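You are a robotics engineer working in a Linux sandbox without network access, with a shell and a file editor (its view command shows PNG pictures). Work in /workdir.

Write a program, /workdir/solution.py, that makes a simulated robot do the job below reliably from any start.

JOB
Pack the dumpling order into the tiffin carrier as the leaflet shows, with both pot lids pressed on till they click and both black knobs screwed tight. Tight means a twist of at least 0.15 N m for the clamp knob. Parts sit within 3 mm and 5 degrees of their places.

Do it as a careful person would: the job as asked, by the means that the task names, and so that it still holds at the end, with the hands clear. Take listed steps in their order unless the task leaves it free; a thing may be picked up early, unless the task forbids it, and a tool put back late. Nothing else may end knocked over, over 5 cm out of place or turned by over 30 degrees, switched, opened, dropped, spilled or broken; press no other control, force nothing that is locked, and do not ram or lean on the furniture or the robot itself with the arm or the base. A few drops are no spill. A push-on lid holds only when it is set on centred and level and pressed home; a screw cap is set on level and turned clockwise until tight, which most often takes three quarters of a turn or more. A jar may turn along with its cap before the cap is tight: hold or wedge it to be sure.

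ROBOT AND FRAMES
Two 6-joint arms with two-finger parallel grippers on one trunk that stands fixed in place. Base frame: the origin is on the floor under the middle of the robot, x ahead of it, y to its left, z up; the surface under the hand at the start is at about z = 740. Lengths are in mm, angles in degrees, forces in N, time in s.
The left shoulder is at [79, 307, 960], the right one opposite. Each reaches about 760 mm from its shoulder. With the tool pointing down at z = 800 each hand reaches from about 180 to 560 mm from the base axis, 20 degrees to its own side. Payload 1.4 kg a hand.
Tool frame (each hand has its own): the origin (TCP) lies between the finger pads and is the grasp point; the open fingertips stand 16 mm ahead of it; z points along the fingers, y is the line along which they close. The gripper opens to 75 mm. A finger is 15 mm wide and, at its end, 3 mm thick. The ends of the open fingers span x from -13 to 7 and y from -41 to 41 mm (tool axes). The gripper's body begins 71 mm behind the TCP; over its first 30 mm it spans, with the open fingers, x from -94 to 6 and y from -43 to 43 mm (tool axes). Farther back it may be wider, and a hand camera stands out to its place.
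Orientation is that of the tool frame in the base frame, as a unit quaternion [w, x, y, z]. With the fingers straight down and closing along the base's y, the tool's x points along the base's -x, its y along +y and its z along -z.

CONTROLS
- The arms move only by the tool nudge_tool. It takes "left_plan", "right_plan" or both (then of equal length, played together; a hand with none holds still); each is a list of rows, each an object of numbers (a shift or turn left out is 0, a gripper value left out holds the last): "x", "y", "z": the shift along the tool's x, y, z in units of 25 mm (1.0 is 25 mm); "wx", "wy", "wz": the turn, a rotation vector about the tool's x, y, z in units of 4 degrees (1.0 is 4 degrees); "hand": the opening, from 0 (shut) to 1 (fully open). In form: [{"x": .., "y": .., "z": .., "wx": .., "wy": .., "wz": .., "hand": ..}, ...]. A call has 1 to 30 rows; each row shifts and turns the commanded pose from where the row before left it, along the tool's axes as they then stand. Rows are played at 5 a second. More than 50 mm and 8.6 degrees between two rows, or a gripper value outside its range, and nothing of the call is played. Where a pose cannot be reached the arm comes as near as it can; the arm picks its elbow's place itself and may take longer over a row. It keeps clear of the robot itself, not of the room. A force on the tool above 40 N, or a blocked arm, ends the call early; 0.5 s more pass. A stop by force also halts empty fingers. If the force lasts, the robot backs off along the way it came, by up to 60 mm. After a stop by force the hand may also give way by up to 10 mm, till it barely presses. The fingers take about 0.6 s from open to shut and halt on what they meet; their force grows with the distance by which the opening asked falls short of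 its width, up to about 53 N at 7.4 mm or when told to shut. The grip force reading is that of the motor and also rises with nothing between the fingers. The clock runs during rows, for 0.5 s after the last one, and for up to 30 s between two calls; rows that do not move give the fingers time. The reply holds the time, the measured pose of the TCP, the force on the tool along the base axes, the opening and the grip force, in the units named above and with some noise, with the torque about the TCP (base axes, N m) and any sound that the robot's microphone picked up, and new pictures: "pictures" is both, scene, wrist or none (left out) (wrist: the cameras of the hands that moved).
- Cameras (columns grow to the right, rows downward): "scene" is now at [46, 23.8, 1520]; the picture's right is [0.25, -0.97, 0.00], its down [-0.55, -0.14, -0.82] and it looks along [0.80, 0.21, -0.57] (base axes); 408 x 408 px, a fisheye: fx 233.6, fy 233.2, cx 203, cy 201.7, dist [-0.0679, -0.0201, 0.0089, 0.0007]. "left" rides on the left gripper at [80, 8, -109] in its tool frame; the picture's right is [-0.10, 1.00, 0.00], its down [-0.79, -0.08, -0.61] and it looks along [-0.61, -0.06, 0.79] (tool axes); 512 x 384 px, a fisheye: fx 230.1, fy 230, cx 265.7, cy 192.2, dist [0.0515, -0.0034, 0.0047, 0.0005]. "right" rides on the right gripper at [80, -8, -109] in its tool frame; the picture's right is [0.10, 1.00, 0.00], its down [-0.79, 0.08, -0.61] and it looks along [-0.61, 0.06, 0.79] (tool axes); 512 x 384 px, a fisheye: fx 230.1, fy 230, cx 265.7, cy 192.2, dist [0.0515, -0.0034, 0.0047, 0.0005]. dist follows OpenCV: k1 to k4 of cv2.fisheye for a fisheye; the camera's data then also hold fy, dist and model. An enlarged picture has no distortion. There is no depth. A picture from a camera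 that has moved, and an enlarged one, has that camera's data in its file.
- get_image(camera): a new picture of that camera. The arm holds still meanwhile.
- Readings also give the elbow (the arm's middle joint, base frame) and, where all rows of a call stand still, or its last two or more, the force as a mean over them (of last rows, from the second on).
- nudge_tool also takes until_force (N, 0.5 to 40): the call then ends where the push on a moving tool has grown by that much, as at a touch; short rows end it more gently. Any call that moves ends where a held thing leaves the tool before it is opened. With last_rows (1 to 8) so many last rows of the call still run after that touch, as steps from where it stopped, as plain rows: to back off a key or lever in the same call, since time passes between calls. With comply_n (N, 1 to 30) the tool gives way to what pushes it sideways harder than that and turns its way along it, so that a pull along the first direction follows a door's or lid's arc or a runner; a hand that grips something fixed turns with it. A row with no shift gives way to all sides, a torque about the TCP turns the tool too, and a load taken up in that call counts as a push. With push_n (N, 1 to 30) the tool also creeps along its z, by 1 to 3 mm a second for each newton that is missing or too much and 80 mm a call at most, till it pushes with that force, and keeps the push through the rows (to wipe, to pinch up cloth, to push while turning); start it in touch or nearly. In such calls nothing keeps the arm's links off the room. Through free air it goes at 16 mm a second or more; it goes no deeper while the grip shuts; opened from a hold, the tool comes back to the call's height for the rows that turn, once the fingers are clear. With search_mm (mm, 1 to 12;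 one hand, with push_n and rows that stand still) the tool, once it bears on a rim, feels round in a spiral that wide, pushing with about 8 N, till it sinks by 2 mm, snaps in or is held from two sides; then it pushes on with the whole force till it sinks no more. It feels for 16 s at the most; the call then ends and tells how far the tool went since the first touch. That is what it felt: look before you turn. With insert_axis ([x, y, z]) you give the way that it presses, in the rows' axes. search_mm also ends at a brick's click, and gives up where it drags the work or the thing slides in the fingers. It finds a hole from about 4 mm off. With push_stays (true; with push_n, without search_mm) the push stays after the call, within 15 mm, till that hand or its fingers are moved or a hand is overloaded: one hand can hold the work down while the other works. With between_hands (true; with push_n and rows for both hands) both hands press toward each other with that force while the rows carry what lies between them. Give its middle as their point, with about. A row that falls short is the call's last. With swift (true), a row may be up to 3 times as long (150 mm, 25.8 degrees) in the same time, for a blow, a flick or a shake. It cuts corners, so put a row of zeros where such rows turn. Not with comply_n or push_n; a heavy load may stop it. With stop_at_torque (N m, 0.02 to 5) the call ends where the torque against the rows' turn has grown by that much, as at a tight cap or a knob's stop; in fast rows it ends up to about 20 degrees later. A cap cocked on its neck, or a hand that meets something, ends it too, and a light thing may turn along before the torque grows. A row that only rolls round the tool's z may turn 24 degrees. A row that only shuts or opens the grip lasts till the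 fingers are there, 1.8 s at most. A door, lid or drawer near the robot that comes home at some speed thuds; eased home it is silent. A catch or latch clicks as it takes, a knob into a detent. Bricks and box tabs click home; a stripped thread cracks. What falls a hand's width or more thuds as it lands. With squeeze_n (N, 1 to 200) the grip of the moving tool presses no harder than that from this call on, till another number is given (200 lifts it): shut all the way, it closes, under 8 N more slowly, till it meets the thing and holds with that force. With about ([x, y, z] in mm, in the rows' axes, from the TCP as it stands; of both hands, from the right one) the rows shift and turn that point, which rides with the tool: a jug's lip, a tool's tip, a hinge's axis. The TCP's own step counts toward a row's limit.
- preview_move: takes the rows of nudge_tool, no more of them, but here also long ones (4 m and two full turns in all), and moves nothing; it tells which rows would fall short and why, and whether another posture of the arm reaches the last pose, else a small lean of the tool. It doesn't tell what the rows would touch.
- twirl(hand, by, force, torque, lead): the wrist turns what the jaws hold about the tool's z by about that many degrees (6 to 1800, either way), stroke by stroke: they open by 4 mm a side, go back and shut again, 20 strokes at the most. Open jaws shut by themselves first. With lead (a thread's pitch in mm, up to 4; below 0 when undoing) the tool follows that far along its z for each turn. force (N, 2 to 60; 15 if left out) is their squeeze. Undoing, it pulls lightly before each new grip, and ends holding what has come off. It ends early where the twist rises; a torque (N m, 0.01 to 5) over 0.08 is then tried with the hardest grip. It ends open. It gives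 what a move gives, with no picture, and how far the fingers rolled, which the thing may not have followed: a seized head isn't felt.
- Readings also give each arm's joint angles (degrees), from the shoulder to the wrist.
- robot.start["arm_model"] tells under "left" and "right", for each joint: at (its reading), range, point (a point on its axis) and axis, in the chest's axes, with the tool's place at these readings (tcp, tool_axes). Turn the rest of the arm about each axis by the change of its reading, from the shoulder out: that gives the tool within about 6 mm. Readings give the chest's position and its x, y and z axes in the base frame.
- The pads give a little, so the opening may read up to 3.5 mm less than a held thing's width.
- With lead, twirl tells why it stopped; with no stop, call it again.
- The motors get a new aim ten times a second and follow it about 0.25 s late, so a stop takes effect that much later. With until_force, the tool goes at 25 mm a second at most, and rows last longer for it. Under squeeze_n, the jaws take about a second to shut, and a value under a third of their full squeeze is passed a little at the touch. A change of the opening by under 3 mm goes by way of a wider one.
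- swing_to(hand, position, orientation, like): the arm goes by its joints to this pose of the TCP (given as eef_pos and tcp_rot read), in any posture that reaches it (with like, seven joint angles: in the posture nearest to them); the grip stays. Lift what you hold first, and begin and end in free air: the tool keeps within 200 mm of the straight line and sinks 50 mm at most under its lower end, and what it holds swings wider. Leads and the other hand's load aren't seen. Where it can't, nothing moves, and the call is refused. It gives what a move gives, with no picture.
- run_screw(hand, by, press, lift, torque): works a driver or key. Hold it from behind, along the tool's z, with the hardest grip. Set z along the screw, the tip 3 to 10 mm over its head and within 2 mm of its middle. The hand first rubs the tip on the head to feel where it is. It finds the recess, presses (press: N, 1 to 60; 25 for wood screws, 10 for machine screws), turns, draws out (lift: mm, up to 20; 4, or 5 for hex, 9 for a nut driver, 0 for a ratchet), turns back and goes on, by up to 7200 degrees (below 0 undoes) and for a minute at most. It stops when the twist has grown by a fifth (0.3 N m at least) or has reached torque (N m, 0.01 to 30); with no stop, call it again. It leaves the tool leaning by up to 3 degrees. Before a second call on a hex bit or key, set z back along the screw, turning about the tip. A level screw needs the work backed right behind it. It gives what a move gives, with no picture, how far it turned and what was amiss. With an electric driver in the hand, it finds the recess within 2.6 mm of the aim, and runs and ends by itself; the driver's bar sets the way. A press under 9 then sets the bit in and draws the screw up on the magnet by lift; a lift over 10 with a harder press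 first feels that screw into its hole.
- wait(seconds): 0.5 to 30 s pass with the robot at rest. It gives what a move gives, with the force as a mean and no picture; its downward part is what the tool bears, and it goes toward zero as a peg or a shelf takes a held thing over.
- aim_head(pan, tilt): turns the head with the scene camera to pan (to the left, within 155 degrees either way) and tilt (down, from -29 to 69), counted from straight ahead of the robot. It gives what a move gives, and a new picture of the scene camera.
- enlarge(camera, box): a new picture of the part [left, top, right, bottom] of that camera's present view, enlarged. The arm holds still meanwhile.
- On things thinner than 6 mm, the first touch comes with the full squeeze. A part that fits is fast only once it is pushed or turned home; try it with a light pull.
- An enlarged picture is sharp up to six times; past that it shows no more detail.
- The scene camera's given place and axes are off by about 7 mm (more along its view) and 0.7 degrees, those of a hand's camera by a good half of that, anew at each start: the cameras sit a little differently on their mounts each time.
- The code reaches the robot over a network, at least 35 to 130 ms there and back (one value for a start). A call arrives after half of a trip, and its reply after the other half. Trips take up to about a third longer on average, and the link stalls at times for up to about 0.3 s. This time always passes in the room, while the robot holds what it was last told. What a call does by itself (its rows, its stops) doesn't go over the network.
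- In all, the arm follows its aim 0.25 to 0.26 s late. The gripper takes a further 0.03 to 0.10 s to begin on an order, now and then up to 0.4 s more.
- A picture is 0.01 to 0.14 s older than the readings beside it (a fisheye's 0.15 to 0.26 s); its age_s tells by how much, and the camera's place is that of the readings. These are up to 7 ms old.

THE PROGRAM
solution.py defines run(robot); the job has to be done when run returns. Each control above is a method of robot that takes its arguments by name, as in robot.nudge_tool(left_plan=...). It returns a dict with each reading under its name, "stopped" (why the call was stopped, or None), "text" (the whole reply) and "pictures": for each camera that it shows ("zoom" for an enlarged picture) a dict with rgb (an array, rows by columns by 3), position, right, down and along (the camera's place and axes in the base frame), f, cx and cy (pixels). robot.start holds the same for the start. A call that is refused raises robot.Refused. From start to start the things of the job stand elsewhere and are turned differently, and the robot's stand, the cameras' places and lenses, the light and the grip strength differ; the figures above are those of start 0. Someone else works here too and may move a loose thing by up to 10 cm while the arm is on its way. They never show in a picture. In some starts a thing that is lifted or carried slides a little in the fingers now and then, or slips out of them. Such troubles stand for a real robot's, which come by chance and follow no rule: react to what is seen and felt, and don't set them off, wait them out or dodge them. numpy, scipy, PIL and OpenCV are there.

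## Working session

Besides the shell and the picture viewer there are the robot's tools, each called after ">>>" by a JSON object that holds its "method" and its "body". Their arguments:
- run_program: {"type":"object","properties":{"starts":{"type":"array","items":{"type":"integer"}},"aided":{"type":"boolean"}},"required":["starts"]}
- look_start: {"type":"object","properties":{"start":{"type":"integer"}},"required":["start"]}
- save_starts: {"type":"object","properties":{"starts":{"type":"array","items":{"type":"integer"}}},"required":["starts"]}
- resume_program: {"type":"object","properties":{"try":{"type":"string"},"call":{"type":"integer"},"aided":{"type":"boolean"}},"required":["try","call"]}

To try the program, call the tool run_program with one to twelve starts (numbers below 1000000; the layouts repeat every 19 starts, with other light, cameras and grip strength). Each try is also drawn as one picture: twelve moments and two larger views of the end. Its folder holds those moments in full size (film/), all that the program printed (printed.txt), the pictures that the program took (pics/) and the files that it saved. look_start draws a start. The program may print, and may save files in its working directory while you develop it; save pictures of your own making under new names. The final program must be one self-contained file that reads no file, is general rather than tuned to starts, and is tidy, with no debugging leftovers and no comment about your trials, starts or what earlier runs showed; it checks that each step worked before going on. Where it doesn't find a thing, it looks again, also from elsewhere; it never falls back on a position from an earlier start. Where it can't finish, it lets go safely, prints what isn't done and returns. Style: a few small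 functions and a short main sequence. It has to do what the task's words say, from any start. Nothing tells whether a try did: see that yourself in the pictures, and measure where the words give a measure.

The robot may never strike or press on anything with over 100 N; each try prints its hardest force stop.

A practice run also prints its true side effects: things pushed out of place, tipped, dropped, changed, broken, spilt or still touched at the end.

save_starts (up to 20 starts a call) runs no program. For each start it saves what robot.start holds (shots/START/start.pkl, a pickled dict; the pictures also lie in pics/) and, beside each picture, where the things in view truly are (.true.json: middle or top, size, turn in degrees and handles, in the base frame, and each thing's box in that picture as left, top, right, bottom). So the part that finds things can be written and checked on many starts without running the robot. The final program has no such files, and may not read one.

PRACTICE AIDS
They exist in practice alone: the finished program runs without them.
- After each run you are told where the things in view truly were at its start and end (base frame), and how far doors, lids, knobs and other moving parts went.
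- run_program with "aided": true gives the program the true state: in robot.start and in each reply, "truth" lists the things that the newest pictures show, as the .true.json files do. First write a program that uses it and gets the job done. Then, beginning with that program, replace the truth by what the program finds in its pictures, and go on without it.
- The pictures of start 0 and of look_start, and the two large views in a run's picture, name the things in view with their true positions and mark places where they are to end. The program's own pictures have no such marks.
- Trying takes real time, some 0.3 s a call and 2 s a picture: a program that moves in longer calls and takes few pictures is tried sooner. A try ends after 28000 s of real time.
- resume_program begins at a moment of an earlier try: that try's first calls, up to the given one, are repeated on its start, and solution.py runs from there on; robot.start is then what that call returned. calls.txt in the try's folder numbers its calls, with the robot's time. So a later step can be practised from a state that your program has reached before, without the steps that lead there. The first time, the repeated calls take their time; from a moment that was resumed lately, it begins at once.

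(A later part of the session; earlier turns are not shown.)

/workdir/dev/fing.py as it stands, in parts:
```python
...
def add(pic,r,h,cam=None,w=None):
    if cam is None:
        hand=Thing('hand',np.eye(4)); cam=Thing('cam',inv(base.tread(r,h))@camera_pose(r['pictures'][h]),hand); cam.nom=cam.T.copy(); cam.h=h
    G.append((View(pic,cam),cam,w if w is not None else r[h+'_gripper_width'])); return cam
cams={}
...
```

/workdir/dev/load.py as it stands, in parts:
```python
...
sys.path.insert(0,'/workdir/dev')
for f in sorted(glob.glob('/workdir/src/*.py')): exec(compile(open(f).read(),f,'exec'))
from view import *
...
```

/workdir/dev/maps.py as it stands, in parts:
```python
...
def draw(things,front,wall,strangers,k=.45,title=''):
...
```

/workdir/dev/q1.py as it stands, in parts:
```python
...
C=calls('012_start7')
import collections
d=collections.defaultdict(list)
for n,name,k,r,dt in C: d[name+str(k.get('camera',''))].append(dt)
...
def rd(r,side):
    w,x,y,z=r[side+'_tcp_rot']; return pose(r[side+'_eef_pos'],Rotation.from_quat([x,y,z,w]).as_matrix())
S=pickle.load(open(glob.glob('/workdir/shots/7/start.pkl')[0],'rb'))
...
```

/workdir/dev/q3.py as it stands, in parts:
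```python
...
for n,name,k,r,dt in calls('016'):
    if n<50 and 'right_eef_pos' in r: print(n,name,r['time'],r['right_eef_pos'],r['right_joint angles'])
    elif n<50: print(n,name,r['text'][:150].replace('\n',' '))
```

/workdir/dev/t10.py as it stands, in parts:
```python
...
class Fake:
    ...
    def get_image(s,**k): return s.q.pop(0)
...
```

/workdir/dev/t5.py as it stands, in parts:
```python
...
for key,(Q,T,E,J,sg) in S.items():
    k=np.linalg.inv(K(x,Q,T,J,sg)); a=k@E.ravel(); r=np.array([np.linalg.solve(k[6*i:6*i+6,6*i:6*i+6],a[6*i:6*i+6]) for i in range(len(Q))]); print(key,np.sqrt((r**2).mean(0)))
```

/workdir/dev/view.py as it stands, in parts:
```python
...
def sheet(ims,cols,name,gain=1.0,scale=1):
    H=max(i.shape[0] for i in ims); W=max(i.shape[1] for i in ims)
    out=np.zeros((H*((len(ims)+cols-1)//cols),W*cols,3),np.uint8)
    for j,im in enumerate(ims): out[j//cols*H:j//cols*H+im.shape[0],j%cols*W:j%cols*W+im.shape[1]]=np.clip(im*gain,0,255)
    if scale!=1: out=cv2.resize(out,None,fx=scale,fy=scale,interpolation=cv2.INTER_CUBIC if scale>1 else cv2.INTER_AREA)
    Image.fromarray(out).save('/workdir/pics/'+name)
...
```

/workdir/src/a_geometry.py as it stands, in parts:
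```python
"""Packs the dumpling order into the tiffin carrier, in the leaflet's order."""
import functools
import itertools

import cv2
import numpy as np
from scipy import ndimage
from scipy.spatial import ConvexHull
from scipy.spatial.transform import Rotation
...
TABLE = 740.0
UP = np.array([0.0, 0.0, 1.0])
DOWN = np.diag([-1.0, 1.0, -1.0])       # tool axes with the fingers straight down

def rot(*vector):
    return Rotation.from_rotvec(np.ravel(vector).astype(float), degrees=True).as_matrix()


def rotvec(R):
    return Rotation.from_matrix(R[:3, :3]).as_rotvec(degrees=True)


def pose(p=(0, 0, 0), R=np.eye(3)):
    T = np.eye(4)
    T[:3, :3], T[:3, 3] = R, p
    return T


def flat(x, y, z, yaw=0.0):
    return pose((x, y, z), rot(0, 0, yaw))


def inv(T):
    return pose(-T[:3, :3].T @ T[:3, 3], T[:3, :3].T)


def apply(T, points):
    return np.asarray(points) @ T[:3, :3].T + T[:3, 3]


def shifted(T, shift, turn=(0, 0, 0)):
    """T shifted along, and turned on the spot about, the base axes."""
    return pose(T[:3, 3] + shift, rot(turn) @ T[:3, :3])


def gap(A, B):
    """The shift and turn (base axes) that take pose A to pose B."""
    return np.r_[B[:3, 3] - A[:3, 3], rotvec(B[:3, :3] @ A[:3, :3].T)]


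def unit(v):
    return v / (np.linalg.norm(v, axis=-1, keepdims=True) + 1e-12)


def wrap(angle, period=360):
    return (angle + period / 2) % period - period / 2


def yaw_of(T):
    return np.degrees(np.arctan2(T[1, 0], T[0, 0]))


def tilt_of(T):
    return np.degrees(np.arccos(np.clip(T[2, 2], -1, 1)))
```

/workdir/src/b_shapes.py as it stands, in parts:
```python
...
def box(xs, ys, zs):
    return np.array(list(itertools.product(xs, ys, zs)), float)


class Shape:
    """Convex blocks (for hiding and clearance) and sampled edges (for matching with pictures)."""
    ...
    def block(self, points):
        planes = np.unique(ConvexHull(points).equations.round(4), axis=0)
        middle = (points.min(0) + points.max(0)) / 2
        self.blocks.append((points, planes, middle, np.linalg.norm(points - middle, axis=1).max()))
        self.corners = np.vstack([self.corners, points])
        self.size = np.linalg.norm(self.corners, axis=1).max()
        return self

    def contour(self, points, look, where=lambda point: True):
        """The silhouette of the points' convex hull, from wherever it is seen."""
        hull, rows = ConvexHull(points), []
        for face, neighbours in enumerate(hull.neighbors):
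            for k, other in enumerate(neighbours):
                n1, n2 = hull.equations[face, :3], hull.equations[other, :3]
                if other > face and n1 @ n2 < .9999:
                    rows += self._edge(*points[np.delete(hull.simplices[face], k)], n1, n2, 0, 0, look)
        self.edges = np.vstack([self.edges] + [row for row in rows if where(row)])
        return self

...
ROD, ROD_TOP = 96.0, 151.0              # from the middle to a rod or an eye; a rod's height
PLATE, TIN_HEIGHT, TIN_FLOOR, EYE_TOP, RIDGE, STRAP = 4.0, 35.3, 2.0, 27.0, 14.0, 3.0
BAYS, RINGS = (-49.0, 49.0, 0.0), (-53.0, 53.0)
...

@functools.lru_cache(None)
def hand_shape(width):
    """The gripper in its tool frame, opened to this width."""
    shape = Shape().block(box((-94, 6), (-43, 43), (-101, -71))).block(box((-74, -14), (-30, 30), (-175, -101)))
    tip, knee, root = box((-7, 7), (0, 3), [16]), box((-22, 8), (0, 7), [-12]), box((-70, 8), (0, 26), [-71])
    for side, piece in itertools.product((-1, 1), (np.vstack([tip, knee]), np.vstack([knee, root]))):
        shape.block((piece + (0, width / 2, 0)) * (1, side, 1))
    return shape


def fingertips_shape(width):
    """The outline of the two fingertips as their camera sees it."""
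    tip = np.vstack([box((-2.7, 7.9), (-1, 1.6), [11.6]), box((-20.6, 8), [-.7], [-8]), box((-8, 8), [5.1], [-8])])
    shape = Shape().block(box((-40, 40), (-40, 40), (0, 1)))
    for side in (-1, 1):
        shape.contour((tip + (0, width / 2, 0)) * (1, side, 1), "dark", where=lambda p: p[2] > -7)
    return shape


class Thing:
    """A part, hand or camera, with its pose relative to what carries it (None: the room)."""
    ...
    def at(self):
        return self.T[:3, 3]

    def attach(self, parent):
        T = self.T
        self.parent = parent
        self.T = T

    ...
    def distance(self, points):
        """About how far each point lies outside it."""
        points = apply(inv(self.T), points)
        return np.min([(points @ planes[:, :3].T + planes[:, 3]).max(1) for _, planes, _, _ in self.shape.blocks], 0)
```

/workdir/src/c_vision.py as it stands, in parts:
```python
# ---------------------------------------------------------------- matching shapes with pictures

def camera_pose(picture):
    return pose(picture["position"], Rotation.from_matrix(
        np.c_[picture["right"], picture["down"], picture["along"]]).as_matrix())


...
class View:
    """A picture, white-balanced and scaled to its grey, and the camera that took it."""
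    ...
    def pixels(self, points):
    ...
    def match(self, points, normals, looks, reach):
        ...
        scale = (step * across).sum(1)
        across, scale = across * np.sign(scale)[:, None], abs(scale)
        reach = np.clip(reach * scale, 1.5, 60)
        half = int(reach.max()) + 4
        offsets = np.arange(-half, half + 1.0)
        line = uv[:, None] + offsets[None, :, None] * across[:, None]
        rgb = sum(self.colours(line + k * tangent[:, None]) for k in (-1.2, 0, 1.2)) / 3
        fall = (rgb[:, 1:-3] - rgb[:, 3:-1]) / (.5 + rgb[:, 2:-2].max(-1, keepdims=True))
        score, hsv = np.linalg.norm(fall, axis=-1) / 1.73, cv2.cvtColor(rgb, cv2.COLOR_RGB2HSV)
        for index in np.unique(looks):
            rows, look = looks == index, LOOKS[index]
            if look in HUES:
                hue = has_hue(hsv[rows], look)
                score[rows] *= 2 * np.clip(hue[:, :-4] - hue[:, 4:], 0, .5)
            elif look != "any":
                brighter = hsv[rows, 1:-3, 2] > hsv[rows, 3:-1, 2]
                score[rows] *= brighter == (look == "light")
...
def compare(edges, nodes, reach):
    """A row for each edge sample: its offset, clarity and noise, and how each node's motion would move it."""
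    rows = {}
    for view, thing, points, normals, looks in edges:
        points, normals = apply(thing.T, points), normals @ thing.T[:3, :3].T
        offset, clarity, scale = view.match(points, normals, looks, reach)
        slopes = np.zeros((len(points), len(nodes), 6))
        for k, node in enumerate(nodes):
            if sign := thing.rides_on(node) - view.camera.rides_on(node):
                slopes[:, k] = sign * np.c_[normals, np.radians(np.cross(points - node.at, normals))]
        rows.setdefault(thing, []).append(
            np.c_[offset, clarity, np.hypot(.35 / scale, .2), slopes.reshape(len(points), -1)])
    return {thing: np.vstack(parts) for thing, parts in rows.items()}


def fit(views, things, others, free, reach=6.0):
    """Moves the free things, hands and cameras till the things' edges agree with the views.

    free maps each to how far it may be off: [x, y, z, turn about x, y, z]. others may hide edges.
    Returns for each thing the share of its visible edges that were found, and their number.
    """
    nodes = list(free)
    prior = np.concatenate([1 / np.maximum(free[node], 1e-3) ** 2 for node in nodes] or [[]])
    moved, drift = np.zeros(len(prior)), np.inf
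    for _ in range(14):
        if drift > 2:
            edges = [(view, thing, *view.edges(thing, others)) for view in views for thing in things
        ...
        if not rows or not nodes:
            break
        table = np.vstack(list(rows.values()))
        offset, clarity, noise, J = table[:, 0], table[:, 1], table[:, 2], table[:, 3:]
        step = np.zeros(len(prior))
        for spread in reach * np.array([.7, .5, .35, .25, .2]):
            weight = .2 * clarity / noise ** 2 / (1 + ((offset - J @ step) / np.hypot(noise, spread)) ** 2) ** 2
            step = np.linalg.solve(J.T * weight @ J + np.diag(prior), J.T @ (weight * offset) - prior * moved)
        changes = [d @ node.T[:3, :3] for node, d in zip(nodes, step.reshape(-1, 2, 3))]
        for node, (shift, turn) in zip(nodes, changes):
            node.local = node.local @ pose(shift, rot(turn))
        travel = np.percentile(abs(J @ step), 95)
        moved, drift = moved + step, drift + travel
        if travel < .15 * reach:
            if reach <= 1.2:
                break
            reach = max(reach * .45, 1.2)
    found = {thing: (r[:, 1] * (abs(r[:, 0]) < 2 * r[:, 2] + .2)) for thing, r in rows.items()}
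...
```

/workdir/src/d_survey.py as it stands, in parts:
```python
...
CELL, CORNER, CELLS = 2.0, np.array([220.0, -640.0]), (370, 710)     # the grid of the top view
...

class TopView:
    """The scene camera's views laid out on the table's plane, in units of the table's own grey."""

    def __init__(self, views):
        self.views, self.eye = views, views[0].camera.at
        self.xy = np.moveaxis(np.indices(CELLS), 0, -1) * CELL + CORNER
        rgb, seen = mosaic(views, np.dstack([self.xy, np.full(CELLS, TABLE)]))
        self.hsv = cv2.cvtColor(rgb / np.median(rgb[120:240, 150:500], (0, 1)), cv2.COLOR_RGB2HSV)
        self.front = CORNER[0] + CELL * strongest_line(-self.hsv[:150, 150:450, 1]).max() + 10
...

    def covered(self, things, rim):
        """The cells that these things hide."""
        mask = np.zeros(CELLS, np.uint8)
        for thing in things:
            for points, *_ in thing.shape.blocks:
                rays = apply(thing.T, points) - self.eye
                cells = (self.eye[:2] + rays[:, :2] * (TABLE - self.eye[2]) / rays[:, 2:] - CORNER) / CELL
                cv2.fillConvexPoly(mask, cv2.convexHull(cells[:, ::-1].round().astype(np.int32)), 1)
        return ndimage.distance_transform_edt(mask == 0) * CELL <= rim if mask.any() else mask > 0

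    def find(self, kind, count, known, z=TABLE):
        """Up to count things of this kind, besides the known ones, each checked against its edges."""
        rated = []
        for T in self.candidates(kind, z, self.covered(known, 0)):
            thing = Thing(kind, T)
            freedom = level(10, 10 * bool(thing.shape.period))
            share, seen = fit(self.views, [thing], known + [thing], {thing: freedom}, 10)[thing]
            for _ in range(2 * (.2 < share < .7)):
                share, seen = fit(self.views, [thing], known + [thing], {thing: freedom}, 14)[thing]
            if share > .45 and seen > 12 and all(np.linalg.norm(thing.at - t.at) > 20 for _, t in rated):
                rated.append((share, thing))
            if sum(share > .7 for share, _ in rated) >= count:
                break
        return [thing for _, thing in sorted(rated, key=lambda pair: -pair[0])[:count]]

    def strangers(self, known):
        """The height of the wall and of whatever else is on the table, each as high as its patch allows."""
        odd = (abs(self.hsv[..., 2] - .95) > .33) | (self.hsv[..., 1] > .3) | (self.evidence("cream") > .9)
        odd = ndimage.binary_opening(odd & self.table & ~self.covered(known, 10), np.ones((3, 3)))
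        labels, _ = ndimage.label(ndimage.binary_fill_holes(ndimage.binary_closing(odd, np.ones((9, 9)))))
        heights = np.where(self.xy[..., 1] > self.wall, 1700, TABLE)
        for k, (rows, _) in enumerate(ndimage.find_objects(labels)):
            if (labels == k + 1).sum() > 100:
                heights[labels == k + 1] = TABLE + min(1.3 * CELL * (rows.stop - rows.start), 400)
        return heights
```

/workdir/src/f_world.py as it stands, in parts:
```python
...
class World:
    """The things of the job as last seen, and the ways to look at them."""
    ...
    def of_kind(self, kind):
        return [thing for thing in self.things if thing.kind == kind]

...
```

```bash
cd /workdir; python3 - <<'E'
s=open('src/a_geometry.py').read()
a=s.index('def rot('); b=s.index('def gap(')
s=s[:a]+'''def rot(*vector):
    """The turn by a rotation vector: three numbers, or an array of any number of vectors."""
    v = np.array(vector if len(vector) == 3 else vector[0], float)
    return Rotation.from_rotvec(v.reshape(-1, 3), degrees=True).as_matrix().reshape(v.shape + (3,))


def rotvec(R):
    return Rotation.from_matrix(R[:3, :3]).as_rotvec(degrees=True)


def pose(p=(0, 0, 0), R=np.eye(3)):
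    T = np.zeros(np.broadcast_shapes(np.shape(p)[:-1], R.shape[:-2]) + (4, 4))
    T[..., :3, :3], T[..., :3, 3], T[..., 3, 3] = R, p, 1
    return T


def flat(x, y, z, yaw=0.0):
    return pose((x, y, z), rot(0, 0, yaw))


def apply(T, points):
    return np.asarray(points) @ T[..., :3, :3].swapaxes(-1, -2) + (T[..., None, :3, 3] if T.ndim > 2 else T[:3, 3])


def shifted(T, shift, turn=(0, 0, 0)):
    """T shifted along, and turned on the spot about, the base axes."""
    return pose(T[..., :3, 3] + shift, rot(turn) @ T[..., :3, :3])


def backed(T, distance):
    """A tool pose drawn back along the fingers."""
    return T @ pose(-np.multiply.outer(distance, UP))


'''+s[b:]
s=s.replace("import cv2\nimport numpy as np\n","import cv2\nimport numpy as np\nfrom numpy.linalg import inv, norm\n").replace("import functools","import collections\nimport functools")
s=s.replace("np.clip(T[2, 2], -1, 1)","np.clip(T[..., 2, 2], -1, 1)")
open('src/a_geometry.py','w').write(s)

s=open('src/b_shapes.py').read()
s=s.replace('''    def contour(self''','''    @functools.lru_cache(None)
    def cloud(self, spacing):
        """Points all over the blocks' faces."""
        points = []
        for block, *_ in self.blocks:
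            for corners in block[ConvexHull(block).simplices]:
                n = int(norm(corners - np.roll(corners, 1, 0), axis=1).max() / spacing) + 1
                points.append(np.array([(i, j, n - i - j) for i in range(n + 1) for j in range(n + 1 - i)]) @ corners / n)
        points = np.vstack([self.corners] + points)
        return points[np.unique((points / spacing).round(), axis=0, return_index=True)[1]]

    def contour(self''')
s=s.replace('''    shape = Shape().block(box((-94, 6), (-43, 43), (-101, -71))).block(box((-74, -14), (-30, 30), (-175, -101)))
''','''    shape = Shape().block(box((-94, 6), (-43, 43), (-101, -71))).block(box((-76, -12), (-32, 32), (-195, -101)))
''')
s=s.replace('''def fingertips_shape''','''CAMERA_SHAPE = Shape().block(box((62, 98), (-25, 25), (-130, -94)))
FOREARM_SHAPE, WRIST_SHAPE = (Shape().block(box(xs, (-32, 32), zs))
                              for xs, zs in (((-30, 275), (20, 92)), ((-30, 104), (-35, 45))))


def fingertips_shape''')
open('src/b_shapes.py','w').write(s)

s=open('src/c_vision.py').read()
s=s.replace('''slopes[:, k] = sign * np.c_[normals, np.radians(np.cross(points - node.at, normals))]''','''axes = sign * node.T[:3, :3]
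                slopes[:, k] = np.c_[normals @ axes, np.radians(np.cross(points - node.at, normals)) @ axes]''')
s=s.replace('''        changes = [d @ node.T[:3, :3] for node, d in zip(nodes, step.reshape(-1, 2, 3))]
        for node, (shift, turn) in zip(nodes, changes):''','''        for node, (shift, turn) in zip(nodes, step.reshape(-1, 2, 3)):''')
s=s.replace("free maps each to how far it may be off: [x, y, z, turn about x, y, z].","free maps each to how far it may be off along and about its own x, y and z.")
open('src/c_vision.py','w').write(s)

s=open('src/d_survey.py').read()
a=s.index('    def covered('); b=s.index('    def find(')
s=s[:a]+s[b:]
s=s.replace('''class TopView:''','''def cells_of(points):
    """The grid's cells under the points, as an index."""
    cells = np.clip(((points[..., :2] - CORNER) / CELL).round().astype(int), 0, np.subtract(CELLS, 1))
    return cells[..., 0], cells[..., 1]


def distance_from(things, eye=np.array([0, 0, 1e7])):
    """For each cell, how far it is from those that the things hide from the eye."""
    mask = np.zeros(CELLS, np.uint8)
    mask[0, 0] = 1
    for thing in things:
        for points, *_ in thing.shape.blocks:
            rays = apply(thing.T, points) - eye
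            cells = np.c_[cells_of(eye + rays * (TABLE - eye[2]) / rays[:, 2:])[::-1]]
            cv2.fillConvexPoly(mask, cv2.convexHull(cells.astype(np.int32)), 1)
    return CELL * cv2.distanceTransform(1 - mask, cv2.DIST_L2, 5)


class TopView:''')
s=s.replace("self.covered(known, 0)","distance_from(known, self.eye) == 0").replace("~self.covered(known, 10)","(distance_from(known, self.eye) > 10)")
open('src/d_survey.py','w').write(s)
import glob
for f in glob.glob('src/*.py'):
    t=open(f).read().replace('np.linalg.norm','norm').replace('np.linalg.inv','inv'); open(f,'w').write(t)
E
cat > src/e_arm.py <<'E'
# ---------------------------------------------------------------- an arm

SIDES = {"left": 1, "right": -1}
# Base, shoulder, elbow, wrist pitch, wrist yaw and roll: each joint's place on the link before it, and its axis.
JOINTS = [((60, 0, 960), 2), ((20, 0, 0), 1), ((0, 0, 264), 1), ((245, 0, 60), 1), ((74, 0, 0), 2), ((0, 0, 0), 0)]
LIMITS = np.array([(-100, 100), (-85, 115), (20, 170), (-86, 86), (-84, 84), (-114, 114)])
SLACK = np.array([.15, .45, .35, .25, .28, .18])    # degrees by which a joint trails its aim
UPPER_ARM, FOREARM, FOREARM_BEND = 264.0, np.hypot(245, 60), np.degrees(np.arctan2(60, 245))
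WRIST_TO_TOOL = pose((166.3, 0, -44), rot(0, 90, 0))
# How far the readings may err: each joint, the pose of the arm's foot and that of the tool.
DOUBT = np.diag(np.r_[.5, 1, .5, 4, 1.5, 2, 9, 9, 9, .7, .7, .7, 2, 2, 2, .4, .4, .4] ** 2)


class Setback(Exception):
    """Something is not as expected: look again and start the step afresh."""


def links(side, q):
    """The poses of the forearm, the wrist and the tool at the joint angles (any number of them)."""
    poses = [flat(0, 300 * SIDES[side], 0)]
    for (place, axis), angle in zip(JOINTS, np.moveaxis(q - (0, 0, 90, 0, 0, 0), -1, 0)):
        poses.append(poses[-1] @ pose(place, rot(np.multiply.outer(angle, np.eye(3)[axis]))))
    return poses[3], poses[4], poses[6] @ WRIST_TO_TOOL


def inverse(side, T):
    """The joint angles for tool poses (any number of them); the elbow is straight where they are too far."""
    W = T @ inv(WRIST_TO_TOOL)
    x, y, z = np.moveaxis(W[..., :3, 3] - (60, 300 * SIDES[side], 960), -1, 0)
    base = np.arctan2(y, x)
    c, s = np.cos(base)[..., None], np.sin(base)[..., None]
    ahead, aside = c * W[..., 0, :3] + s * W[..., 1, :3], c * W[..., 1, :3] - s * W[..., 0, :3]
    pitch = np.arctan2(-W[..., 2, 0], ahead[..., 0])
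    r, z = np.hypot(x, y) - 20 - 74 * np.cos(pitch), z + 74 * np.sin(pitch)
    bend = np.arccos(np.clip((r * r + z * z - UPPER_ARM ** 2 - FOREARM ** 2) / (2 * UPPER_ARM * FOREARM), -1, 1))
    shoulder = np.arctan2(r, z) - np.arctan2(FOREARM * np.sin(bend), UPPER_ARM + FOREARM * np.cos(bend))
    elbow = bend + np.radians(FOREARM_BEND)
    return np.degrees(np.stack([base, shoulder, elbow, pitch - shoulder - elbow + np.pi / 2,
                                np.arcsin(np.clip(aside[..., 0], -1, 1)), np.arctan2(-aside[..., 2], aside[..., 1])], -1))


def between(A, B, step=30.0, turn=6.0):
    """Poses from A (left out) to B in a straight line."""
    d = gap(A, B)
    count = int(max(norm(d[:3]) / step, norm(d[3:]) / turn)) + 1
    return [shifted(A, d[:3] * k / count, d[3:] * k / count) for k in range(1, count + 1)]


def sweep(start, end, step):
    """Joint angles from start (left out) to end, all joints at once."""
    return np.linspace(start, end, int((abs(end - start) * (1, 1, .8, .7, .7, .5)).max() / step) + 2)[1:]


class Arm:
    """Moves a hand to true poses. How the readings err is learnt from the hand's camera."""

    def __init__(self, robot, side):
        self.robot, self.side = robot, side
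        self.errors, self.doubt = np.zeros(18), DOUBT
        self.rest = (np.zeros(6), np.zeros(3))      # what the last look left unexplained, and where
        self.parts = [Thing(kind, np.eye(4)) for kind in ("forearm", "wrist", "hand")]
        for part, shape in zip(self.parts, (FOREARM_SHAPE, WRIST_SHAPE, None)):
            part.shape, part.margin = shape, 1.5
        self.hand, self.held = self.parts[2], None
        self.pads = Thing("pads", np.eye(4))        # carries the held thing, and shifts as that slides
        self.take(robot.start)
        self.command, self.target = self.read, self.q
        self.sense, self.bias = np.ones(6), np.zeros(6)     # each joint's last direction, and its sag
        self.camera = Thing("camera", inv(self.read) @ camera_pose(robot.start["pictures"][side]))
        self.camera.parent = self.pads.parent = self.hand
        self.whole = View(robot.start["pictures"][side], self.camera)
        usual = pose((450, 250 * SIDES[side], 800), DOWN)
        self.learn(inverse(side, usual), usual, (5, 5, 5, 99, 99, 99))

    def take(self, reply):
        w, x, y, z = reply[self.side + "_tcp_rot"]
        self.read = pose(reply[self.side + "_eef_pos"], Rotation.from_quat([x, y, z, w]).as_matrix())
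        self.q, self.width = inverse(self.side, self.read), reply[self.side + "_gripper_width"]
        self.reply, self.hand.shape = reply, hand_shape(round(self.width))
        for part, T in zip(self.parts, (*self.model(self.q)[:2], self.true(self.q))):
            part.T = T

    def model(self, q, errors=None):
        """Where the forearm, the wrist and the tool are at these readings of the joints."""
        e = self.errors if errors is None else errors
        forearm, wrist, tool = (pose(e[6:9], rot(e[9:12])) @ T for T in links(self.side, q + e[:6]))
        return forearm, wrist, tool @ pose(e[12:15], rot(e[15:]))

    def joints(self, T):
        """The readings of the joints that the model gives for tool poses."""
        e = self.errors
        return inverse(self.side, inv(pose(e[6:9], rot(e[9:12]))) @ T @ inv(pose(e[12:15], rot(e[15:])))) - e[:6]

    def room(self, T):
        """How many degrees the joints stay inside their limits at tool poses; below 0 is out of reach."""
        q = self.joints(T)
        q[..., 2] += min(self.errors[2], 0)
        return np.minimum(q - LIMITS[:, 0], LIMITS[:, 1] - q).min(-1)

    def leftover(self, T):
        return self.rest[0] * np.exp(-(norm(T[:3, 3] - self.rest[1]) / 150) ** 2)

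    def true(self, q):
        T = self.model(q)[2]
        return shifted(T, *np.split(self.leftover(T), 2))

    def aim(self, T):
        return self.joints(shifted(T, *np.split(-self.leftover(T), 2)))

    def slopes(self, q):
        T = self.model(q)[2]
        return np.array([gap(T, self.model(q, self.errors + d)[2]) for d in np.eye(18) * .01]).T / .01

    def uncertainty(self):
        """How far the hand may be off (see fit); less where it has just looked."""
        J = np.kron(np.eye(2), self.hand.T[:3, :3].T) @ self.slopes(self.q)
        play = min(1 + norm(self.hand.at - self.rest[1]) / 100, 2.5)
        return np.hypot(np.sqrt(np.diag(J @ self.doubt @ J.T)), play * np.repeat([1, .25], 3))

    def learn(self, q, T, noise=(1.5, 1.5, 1.5, .35, .35, .35)):
        """Takes in that at the readings q the hand is truly at T."""
        J, before = self.slopes(q), self.errors
        gain = self.doubt @ J.T @ inv(J @ self.doubt @ J.T + np.diag(np.square(noise)))
        for _ in range(3):
            self.errors = before + gain @ (gap(self.model(q)[2], T) + J @ (self.errors - before))
        self.doubt = self.doubt - gain @ J @ self.doubt + 1e-4 * DOUBT
        self.rest = (gap(self.model(q)[2], T), T[:3, 3].copy())

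    def commands(self, path):
        """The poses to command for joint angles, each joint led by as much as its friction holds it back."""
        aims, far = [], self.target
        for q in path:
            self.sense = np.where((q - far) * self.sense < -.1, -self.sense, self.sense)
            far = np.where((q - far) * self.sense > 0, q, far)
            aims.append(np.clip(q + self.sense * SLACK + self.bias, *(LIMITS + (-2, 2)).T))
        self.target = path[-1]
        return links(self.side, np.array(aims))[2]

    def follow(self, path, **options):
        return play({self: path}, **options)

    def move(self, goal, step=20.0, **options):
        """Goes to the goal in a straight line."""
        return self.follow([self.aim(T) for T in between(self.true(self.target), goal, step, step / 4)], **options)

    def trim(self, share=.85):
        """Makes up for how far the arm is off its aim."""
        self.bias = np.clip(self.bias + share * (self.target - self.q), -4, 4)

    def miss(self, goal, spots=((0, 0, 0),)):
        """How far the spots (tool frame) are from where the goal has them; height counts less."""
        return norm((apply(goal, spots) - apply(self.hand.T, spots)) * (1, 1, .7), axis=1).max()

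    def arrive(self, goal, tolerance, spots=((0, 0, 0),), tries=6):
        """Comes down to the goal again and again, always the same way, till it is met."""
        wanted = self.aim(goal)
        back = self.aim(shifted(goal, 5 * UP)) - wanted
        back += np.where(abs(back) > .15, np.sign(back), -self.sense) * .25
        for k in range(tries):
            self.follow([*sweep(self.target, wanted + back, 2), *(wanted + back * share for share in (1, .5, 0))])
            if self.miss(goal, spots) < tolerance or k == tries - 1:
                return
            self.trim(.5 if k else .85)

    def grip(self, opening, force=200):
        self.take(self.robot.nudge_tool(**{self.side + "_plan": [{"hand": opening / 75}, {}]}, squeeze_n=force))
        return self.width

    def snap(self, around=None, size=60):
        """A view of the hand's camera: all of it, or enlarged to size (mm) round a point."""
        if around is None:
            return View(self.robot.get_image(camera=self.side)["pictures"][self.side], self.camera)
        return enlarged(self.robot, self.side, self.whole, around, size)


def play(paths, opening=None, **options):
    """Takes each arm through its joint angles and lets it come to rest. Returns why it stopped early, if it did."""
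    commands = {arm: arm.commands(path) for arm, path in paths.items()}
    stages = [{arm: arm.command for arm in paths}]
    for goals in zip(*commands.values()):
        lines = [between(stages[-1][arm], goal, 48, 8.4) for arm, goal in zip(paths, goals)]
        stages += [{arm: line[min(k, len(line) - 1)] for arm, line in zip(paths, lines)}
                   for k in range(max(map(len, lines)))]
    stages += stages[-1:] * 2
    for first in range(0, len(stages) - 1, 30):
        poses = {arm: [stage[arm] for stage in stages[first:first + 31]] for arm in paths}
        plans = {arm.side + "_plan": [row(A, B, opening) for A, B in zip(line, line[1:])] for arm, line in poses.items()}
        reply = next(iter(paths)).robot.nudge_tool(**plans, **options)
        for arm, line in poses.items():
            arm.take(reply)
            arm.command = line[-1]
            if reply["stopped"]:
                arm.target = arm.q
                arm.command = min((T for A, B in zip(line, line[1:]) for T in between(A, B, .5, .5)),
                                  key=lambda T: norm(gap(T, arm.read)))
        if reply["stopped"]:
            return reply["stopped"]


def row(A, B, opening):
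    step = inv(A) @ B
    values = dict(zip(("x", "y", "z", "wx", "wy", "wz"), np.r_[step[:3, 3] / 25, rotvec(step) / 4].round(5).tolist()))
    return values if opening is None else {**values, "hand": opening / 75}


def enlarged(robot, name, whole, around, size):
    middle, half = whole.pixels(around), whole.f[0] * size / 2 / norm(around - whole.camera.at)
    half = min(max(half, whole.size[0] / 12), whole.size[1] / 2 - 1)
    middle = np.clip(middle, half, whole.size - half)
    area = [int(v) for v in (*(middle - half), *(middle + half))]
    return View(robot.enlarge(camera=name, box=area)["pictures"]["zoom"], whole.camera)


E
cat > src/g_plan.py <<'E'
# ---------------------------------------------------------------- grasps, and ways to carry things

# pick: the tool on the thing as it lies; hold: the same once the closing fingers have drawn it in line.
Grasp = collections.namedtuple("Grasp", "pick hold opening cost")
Way = collections.namedtuple("Way", "arm grasp goal cost")
NEAR, WIDE = 2.0, 10.0      # clearance where the hand has looked, and on its way
# For things gripped from above: their width, and how high the fingertips stay above their foot.
TOP_GRIPS = {"parcel": (28, 5.5), "pot": (38, 9), "dish": (35, 9), "lid": (45, 2), "knob": (26, 3.5), "cover": (23, 4.5)}


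def attitude(yaw=0, pitch=0, lean=0):
    """Tool axes: pitched about the line along which the fingers close, and that line leaning."""
    return rot(0, 0, yaw) @ rot(lean, 0, 0) @ rot(0, -pitch, 0) @ DOWN


def from_above(kind, x, R):
    width, floor = TOP_GRIPS[kind]
    tips = box((-7, 7), (-width / 2 - 3, width / 2 + 3), [5]) @ R.T
    return backed(pose((x, 0, floor - tips[:, 2].min()), R), 11)


def tin_grasps():
    """One long wall between the fingers; a leaning hand reaches farther, and tips the empty tin up as it shuts."""
    for side, flip, x, pitch, lean in itertools.product(
            (0, 180), (0, 180), (0, -20, 20, -32, 32, -55, 55), (0, -10, 10, -20, 20, -32, 32, 45), (0, 10, 20, 30, 38, 44)):
        rim, depth = flat(0, 0, 0, side) @ pose((x, -41, TIN_HEIGHT)), min(25, 28 * np.cos(np.radians(lean)))
        hold, slant = backed(pose(R=attitude(flip, pitch)), 16 - depth), depth * np.tan(np.radians(lean))
        yield Grasp(rim @ pose(R=rot(lean, 0, 0)) @ pose((0, -slant / 2, 0)) @ hold, rim @ hold, max(18, slant + 10),
                    abs(x) / 40 + abs(pitch) / 25 + (lean / 25) ** 2)


def handle_grasps():
    for yaw, x, pitch, lean in itertools.product((0, 180), (0, -15, 15), (0, -15, 15, -30, 30), range(-72, 73, 8)):
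        hold = backed(pose((x, 0, 34.7), attitude(yaw, pitch, lean)), 4)
        yield Grasp(hold, hold, 28, abs(x) / 20 + abs(pitch) / 25 + (lean / 45) ** 2)


def long_grasps(kind, offsets):
    """Across a parcel or the cover's ridge; fingers that come askew turn it as they shut."""
    for yaw, x, pitch, askew in itertools.product((0, 180), offsets, (0, -10, 10, -20, 20, -30, 30, 38, 45),
                                                  (0, -20, 20, -35, 35, -45, 45)):
        hold, a = from_above(kind, x, attitude(yaw, pitch)), np.radians(abs(askew))
        pick = flat(x, 0, 0, askew) @ flat(-x, 0, 0) @ hold
        yield Grasp(pick, hold, (TOP_GRIPS[kind][0] + 18 * np.sin(a)) / np.cos(a) + 11,
                    abs(x) / 2 / max(offsets) + (pitch / 25) ** 2 + abs(askew) / 15)


def round_grasps(kind):
    for yaw, pitch in itertools.product(range(0, 360, 15), (0, -10, 10, -20, 20, 30, 38, 44, 49)):
        hold = from_above(kind, 0, attitude(yaw, pitch))
        yield Grasp(hold, hold, TOP_GRIPS[kind][0] + 12, abs(pitch) / 15)


@functools.lru_cache(None)
def grasps(kind):
    """All grasps of a kind of thing, as one Grasp of arrays."""
    family = (tin_grasps() if "tin" in kind else handle_grasps() if kind == "handle"
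              else long_grasps(kind, (0, -14, 14)) if kind == "parcel"
              else long_grasps(kind, (0, -25, 25, -55, 55)) if kind == "cover" else round_grasps(kind))
    return Grasp(*map(np.array, zip(*family)))


def clearance(world, arm, q, width, ignore, load=None):
    """For each set of joint angles, how far the arm and its load (points in the tool frame) keep from everything."""
    forearm, wrist, tool = arm.model(q)
    hand = np.vstack([hand_shape(round(width)).cloud(7), CAMERA_SHAPE.cloud(9)])
    parts = [(forearm, FOREARM_SHAPE.cloud(20), 12), (wrist, WRIST_SHAPE.cloud(20), 12),
             (tool, hand, .04 * norm(hand, axis=1) - .7)] + [(tool, load, 0)] * (load is not None)
    points = np.concatenate([apply(T, cloud) for T, cloud, _ in parts], 1)
    gaps = points[..., 2] - world.ground[cells_of(points)] + NEAR - 1
    low = points[..., 2] < TABLE + ROD_TOP + 35
    some, least = points[low], gaps[low]
    for thing in world.things:
        corners = apply(thing.T, thing.shape.corners)
        near = ((some > corners.min(0) - 30) & (some < corners.max(0) + 30)).all(1)
        if thing is not ignore and near.any():
            least[near] = np.minimum(least[near], thing.distance(some[near]))
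    gaps[low] = least
    return (gaps - np.concatenate([np.broadcast_to(play, len(cloud)) for _, cloud, play in parts])).min(1)


def way_out(world, arm, T, width, ignore, load=None):
    """How far the hand must draw back from T (straight up, with a load) to be in the open; None if it can't."""
    steps = np.arange(0, 200, 8.0)
    poses = backed(T, steps) if load is None else shifted(T, np.outer(steps, UP))
    q = arm.joints(poses)
    blocked = (arm.room(poses) < 0) | (clearance(world, arm, q, width, ignore) < NEAR)
    count = np.argmax(np.r_[blocked, True])
    if count > 4:
        free = clearance(world, arm, q[4:count], width, None if load is None else ignore, load) > WIDE + 1
        return steps[4 + free.argmax()] if free.any() else None


def load_of(thing, hold):
    return apply(inv(hold), thing.shape.cloud(9))


def strain(arm, T):
    """A cost for poses near the end of the arm's reach."""
    room = np.minimum(arm.room(T), arm.room(shifted(T, 32 * UP)))
    return np.where(room > 1, (np.maximum(16 - room, 0) / 9) ** 2, np.inf)


def find_way(world, thing, goals, upright=False, tries=250):
    """The easiest arm, grasp and goal (of poses, each with a cost) for carrying the thing in one go."""
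    family, start = grasps(thing.kind), thing.T
    poses, extra = map(np.array, zip(*goals))
    usable = ~(upright & (family.hold[:, 2, 2] > -.999))
    costs = np.full((len(world.arms), len(family.cost), len(goals)), np.inf)
    for table, arm in zip(costs, world.arms):
        first = family.cost + strain(arm, start @ family.pick) + .3 * (arm is not world.busy)
        rows = np.isfinite(first) & usable
        table[rows] = first[rows, None] + extra + strain(arm, poses @ family.hold[rows, None])
    checked = set()
    for _ in range(tries):
        a, g, k = np.unravel_index(costs.argmin(), costs.shape)
        if np.isinf(costs[a, g, k]):
            return None
        arm, grasp = world.arms[a], Grasp(*(column[g] for column in family))
        if (a, g) not in checked and not can_stop(world, arm, thing, start, grasp.pick, grasp):
            costs[a, g] = np.inf
        elif can_stop(world, arm, thing, poses[k], grasp.hold, grasp._replace(opening=release_width(thing))):
            return Way(arm, grasp, k, costs[a, g, k])
        checked.add((a, g))
        costs[a, g, k] = np.inf


def release_width(thing):
    return TOP_GRIPS[thing.kind][0] + 7 if thing.kind in TOP_GRIPS else 24 if thing.kind == "handle" else 12


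def can_stop(world, arm, thing, T, tool, grasp):
    """Whether the hand gets to and from the thing at T, both empty and with it."""
    start, thing.T = thing.T, T
    try:
        return (way_out(world, arm, T @ tool, grasp.opening, thing) and
                way_out(world, arm, T @ tool, grasp.opening, thing, load_of(thing, grasp.hold)))
    finally:
        thing.T = start


def free_spots(world, thing, reserved=()):
    """Places on the table with room round them for the thing, those near it and within easy reach first."""
    others = [other for other in world.things if other is not thing]
    room = np.where(world.ground > TABLE, 0, distance_from(others + list(reserved)))
    room[:int((world.front + 10 - CORNER[0]) / CELL)] = 0
    yaws = range(0, 180, 15 if thing.shape.size > 50 else 45) if thing.shape.period else [0]
    spots = np.array([flat(0, 0, TABLE, yaw) for yaw in yaws])
    spots = shifted(spots[:, None], box(np.arange(world.front + 25, 720, 12), np.arange(-480, 520, 12), [0])).reshape(-1, 4, 4)
    space = room[cells_of(apply(spots, thing.shape.cloud(12)))].min(1)
    x, y = spots[:, :2, 3].T
    costs = (norm(spots[:, :2, 3] - thing.at[:2], axis=1) / 150 + np.maximum(np.hypot(x - 60, abs(y) - 300) - 470, 0) / 20
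             + np.maximum(32 - space, 0) / 8 + np.maximum(world.front + 50 - x, 0) / 20)
    costs[space < 16] = np.inf
    while np.isfinite(costs.min()):
        best = spots[costs.argmin()]
        yield best
        costs[(norm(spots[:, :2, 3] - best[:2, 3], axis=1) < 30) & (spots[:, :2, 0] @ best[:2, 0] > .9)] = np.inf


def alike(thing, T):
    """The poses in which the thing looks as it does at T."""
    return [T @ flat(0, 0, 0, yaw) for yaw in range(0, 360, thing.shape.period or 15)]


def route(world, arm, end, width):
    """Joint angles that take the arm and its load from where it is to end, round everything."""
    held, start = arm.held, arm.target
    in_hand = inv(arm.hand.T) @ held.T if held else None
    load = load_of(held, inv(in_hand)) if held else None
    ends = np.array([start, end])
    margin = min(WIDE, clearance(world, arm, ends, width, held, load).min() - 2)

    def vias(q):
        T = arm.model(q)[2]
        inward = unit(np.r_[np.array([60, 300 * SIDES[arm.side]]) - T[:2, 3], 0])
        shifts = [up * UP + pull * inward for up in (20, 0, 50, 90, 130, 170, 230) for pull in (0, 50, 110, 180)]
        return np.clip(arm.joints(shifted(T, np.array(shifts))), *LIMITS.T)

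    @functools.lru_cache(None)
    def is_free(i, j):
        q = sweep(stops[i], stops[j], 1.2)
        if held:
            path, usual = arm.model(q)[2] @ in_hand, arm.model(ends)[2] @ in_hand
            if (tilt_of(path).max() > tilt_of(usual).max() + 15
                    or path[:, 0, 3].min() < min(world.front + 10, usual[:, 0, 3].min() - 15)):
                return False
        gaps = clearance(world, arm, q, width, held, load)
        return gaps.min() > margin + 6 * (min(i, j) > 1)

    stops = np.vstack([ends, vias(start), vias(end)])
    places = np.c_[arm.model(stops)[2][:, :3, 3], stops]
    lengths, half = norm(places[:, None] - places, axis=-1), len(stops) // 2 + 1
    for i, j in sorted(itertools.product(range(2, half), range(half, len(stops))),
                       key=lambda ij: lengths[0, ij[0]] + lengths[ij] + lengths[ij[1], 1]):
        if is_free(0, i) and is_free(j, 1) and is_free(i, j):
            legs = [sweep(stops[a], stops[b], 3 if held else 4.5) for a, b in ((0, i), (i, j), (j, 1))]
            return np.vstack([np.vstack([leg, leg[-1]]) for leg in legs])
    raise Setback("no free path for the %s hand" % arm.side)


# ---------------------------------------------------------------- where the carrier is packed

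def plate_gap(path, thing):
    """How near the frame's plate comes to the thing on its way through these poses."""
    points = apply(inv(np.array(path)), apply(thing.T, thing.shape.cloud(12)))
    return norm(np.maximum(abs(points[..., :2]) - (75, 9.3), 0), axis=-1).min() - 31


def plan_station(world, frame):
    """A path for the frame to a place that both hands reach from above, and the things in its way."""
    options, start = [], frame.T
    yaw = yaw_of(start) + wrap(90 - yaw_of(start), 180)
    nearest = max(world.front + 42, 370)
    for x, y, turn in itertools.product(np.arange(nearest, max(nearest, 430) + 1, 15), range(-30, 31, 15), (0, .5, .85)):
        end = flat(x, y, TABLE, yaw)
        via = flat(start[0, 3] + turn * (x - start[0, 3]), start[1, 3], TABLE, yaw) if turn else start
        path = between(start, via, 12, 2) + between(via, end, 12, 2)
        blockers = [thing for thing in world.things if thing is not frame and not thing.parent and (
            plate_gap(path, thing) < min(14, plate_gap([start], thing) - 3)
            or plate_gap([end], thing) < (14 if thing.shape.size > 50 else 36))]
        cost = sum(6 if thing.shape.size > 50 else 1 for thing in blockers) + abs(y) / 30 + max(x - 400, 0) / 40 + turn / 5
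        options.append((cost, path, blockers))
    return min(options, key=lambda option: option[0])[1:]


def rod_grasp(world, arm, frame, path):
    """How this hand holds the rod on its side all along the path, in the frame's axes."""
    poses, x = np.array([frame.T] + path[::3] + path[-1:]), ROD * SIDES[arm.side] * np.sign(frame.T[1, 0])
    options = []
    for heading, pitch in itertools.product(range(0, 61, 10), range(20, 76, 5)):
        hold = backed(pose((x, 0, 112), attitude(-np.sign(frame.T[1, 0]) * 90 - SIDES[arm.side] * heading, pitch)), 2)
        options.append((strain(arm, poses @ hold).max() + pitch / 40 + abs(heading - 25) / 40, hold))
    for cost, hold in sorted(options, key=lambda option: option[0]):
        if (np.isfinite(cost) and way_out(world, arm, frame.T @ hold, 30, frame)
                and clearance(world, arm, arm.joints(poses @ hold), 30, frame).min() > WIDE):
            return hold
    raise Setback("the %s hand can't reach its rod" % arm.side)


def seats(thing, holder, x, z):
    """The poses, relative to the holder, in which the thing may be set down at x and z, each with a cost."""
    if thing.kind != "parcel":
        return [(T, 0) for T in alike(thing, flat(x, 0, z))]
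    return [(T @ pose(R=rot(roll, pitch, 0)), (abs(roll) + abs(pitch)) / 8)
            for T in alike(thing, flat(x, 0, z, 90)) for roll in (0, -6, 6) for pitch in (0, -5, 5)]


E
cat > dev/p1.py <<'E'
from load import *
import maps
W=pickle.load(open('/workdir/dev/worlds.pkl','rb'))
class Fake:
    def __init__(s,k): s.start=pickle.load(open(f'/workdir/shots/{k}/start.pkl','rb'))
def world(s):
    w=World(Fake(s)); w.things=[Thing(k,T) for k,T in W[s][0]]; w.front,w.wall=W[s][1:3]; w.ground=ndimage.maximum_filter(W[s][3],25); w.busy=None
    for a in w.arms: a.target=PARKED
    return w
def desc(way,T):
    q=way.arm.joints(T@way.grasp.pick); return '%s%.1f(t%.0f)'%(way.arm.side[0],way.cost,180-tilt_of(T@way.grasp.pick))
ORDER=[('blue tin','frame',0,PLATE),*[('parcel','blue tin',x,2) for x in BAYS],('yellow tin','frame',0,PLATE+TIN_HEIGHT),*[('parcel','yellow tin',x,2) for x in BAYS],
 ('red tin','frame',0,PLATE+2*TIN_HEIGHT),('dish','red tin',0,2),*[('pot','red tin',x,2) for x in RINGS],*[('lid','red tin',x,17) for x in RINGS],('cover','frame',0,110),('handle','frame',0,112.5),*[('knob','frame',x,147) for x in (-ROD,ROD)]]
def sim(s):
    w=world(s); fr=w.of_kind('frame')[0]; t0=time.time(); path,blockers=plan_station(w,fr); out=[f's{s} st {path[-1][:2,3].round()} {time.time()-t0:.1f}s clear:']
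    ghosts=[Thing('frame',T) for T in path[::2]]+[Thing('frame',shifted(path[-1],(x,y,0))) for x in (-20,20) for y in (-20,20)]
    while blockers:
        for t in blockers:
            spots=list(itertools.islice(free_spots(w,t,ghosts),12)); goals=[(T,k/4) for k,S in enumerate(spots) for T in alike(t,S)[::(1 if t.shape.period else 2)]]
            way=find_way(w,t,goals)
            if way: out.append(t.kind[:3]+':'+desc(way,t.T)); t.T=goals[way.goal][0]; blockers.remove(t); break
        else: out.append('FAIL %s'%[t.kind for t in blockers]); break
    for a in w.arms:
        try: h=rod_grasp(w,a,fr,path); out.append('rod t%.0f'%(180-tilt_of(h)))
        except Setback as e: out.append('FAIL '+str(e))
    fr.T=path[-1]; im=maps.draw(w.things,w.front,w.wall,W[s][3],.4,str(s)); out.append('\n   ')
    for kind,hk,x,z in ORDER:
        holder=w.of_kind(hk)[0]; best=None
        for t in [t for t in w.of_kind(kind) if not t.parent]:
            goals=[(holder.T@T,c) for T,c in seats(t,holder,x,z)]; way=find_way(w,t,goals,kind=='knob')
            if way and (not best or way.cost<best[1].cost): best=(t,way,goals)
        if best: t,way,goals=best; out.append(kind[:3]+':'+desc(way,t.T))
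        else: out.append('**%s@%s'%(kind,t.at[:2].round()))
        t.T=goals[0][0]; t.attach(holder)
    print(*out,'%.0fs'%(time.time()-t0),flush=True); return im
if __name__=='__main__':
    ims=[sim(int(s)) for s in sys.argv[1:] or range(19)]; sheet(ims,4,'a.png')
E
cd dev; OMP_NUM_THREADS=1 python3 p1.py 7 0 13
```

```text
s7 st [370.  -0.] 0.2s clear: par:r0.3(t0) par:l0.3(t0) pot:r0.3(t0) dis:r0.3(t0) lid:r0.3(t0) kno:r0.3(t0) rod t20 rod t30 
    blu:l0.9(t14) par:r0.5(t10) par:l0.5(t10) par:l0.3(t0) yel:r0.7(t10) par:l1.1(t0) par:l1.2(t10) par:l1.4(t20) red:l0.3(t0) dis:r0.3(t0) pot:r0.3(t0) pot:r0.3(t0) lid:r0.3(t0) lid:r0.7(t0) cov:r5.8(t38) han:l1.1(t40) kno:r0.3(t0) kno:l0.3(t0) 10s
s0 st [420.   0.] 0.0s clear: par:l0.3(t0) par:r0.3(t0) pot:l0.3(t0) kno:r1.6(t20) kno:r0.3(t0) rod t40 rod t30 
    **blue tin@[788. 282.] par:l1.1(t0) par:l1.1(t0) par:l0.3(t0) yel:r0.7(t10) par:r1.1(t0) par:l2.2(t20) **parcel@[725. 138.] red:l0.3(t0) dis:r0.3(t0) pot:r0.3(t0) pot:l0.3(t0) lid:r0.3(t0) lid:r1.4(t10) cov:r5.4(t45) han:r1.8(t56) kno:r0.5(t0) **knob@[ 511. -432.] 7s
s13 st [460.   0.] 0.0s clear: par:l0.9(t20) pot:r1.1(t10) lid:r0.3(t0) kno:r0.3(t0) kno:r0.3(t0) rod t45 rod t40 
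    blu:l2.1(t31) par:l1.2(t10) par:l1.2(t10) par:l0.5(t10) yel:r0.9(t14) par:l1.2(t10) par:l1.7(t20) par:l3.5(t45) red:l0.7(t10) dis:r1.1(t10) pot:r0.3(t0) pot:r1.6(t20) lid:r0.4(t0) lid:r1.6(t20) **cover@[ 739. -253.] han:l2.6(t55) kno:r1.4(t0) **knob@[ 527. -252.] 11s
```

```bash
cd /workdir/dev; OMP_NUM_THREADS=1 python3 p1.py > /tmp/p1.txt; grep -o "^s[0-9]* st [^]]*\]\|\*\*[^]]*\]\|FAIL.*\|[a-z]*:[lr]\([3-9]\|[0-9][0-9]\)\.[^)]*)" /tmp/p1.txt | tr '\n' ' ' | sed 's/ s\([0-9]* st\)/\ns\1/g'
```

```text
s0 st [420.   0.] **blue tin@[788. 282.] **parcel@[725. 138.] cov:r5.4(t45) **knob@[ 511. -432.]
s1 st [422.   0.] **cover@[ 684. -185.] **knob@[477. 492.]
s2 st [370.   0.] cov:r5.2(t38)
s3 st [410.   0.] cov:r4.0(t45)
s4 st [409.   0.] cov:r6.9(t45) **knob@[416. 168.]
s5 st [370.   0.] **parcel@[429. 490.] **pot@[667.   3.] cov:r3.1(t30)
s6 st [466. -15.] **blue tin@[738. 298.] **cover@[ 724. -240.] han:l4.2(t73)
s7 st [370.  -0.] cov:r5.8(t38)
s8 st [385.  30.] cov:r4.2(t38)
s9 st [416.   0.] **cover@[ 687. -118.] **knob@[401. 250.]
s10 st [412.   0.] cov:r6.4(t45) **knob@[443. 180.]
s11 st [410.   0.] blu:l3.6(t22) **cover@[679. -92.] **knob@[663. 170.] **knob@[ 525. -348.]
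s12 st [370.   0.] **blue tin@[676. 314.] par:l3.5(t45) cov:r4.0(t38) **knob@[ 448. -360.]
s13 st [460.   0.] par:l3.5(t45) **cover@[ 739. -253.] **knob@[ 527. -252.]
s14 st [370. -15.] cov:r4.2(t38)
s15 st [417.  15.] **blue tin@[737. 430.] par:l5.0(t38) cov:r5.6(t38)
s16 st [416.   0.] par:l3.0(t20) **parcel@[665.  28.] **cover@[ 697. -298.]
s17 st [430.  15.] cov:r5.3(t38) **knob@[ 549. -149.]
s18 st [465.  30.] **cover@[ 759. -150.] 
```

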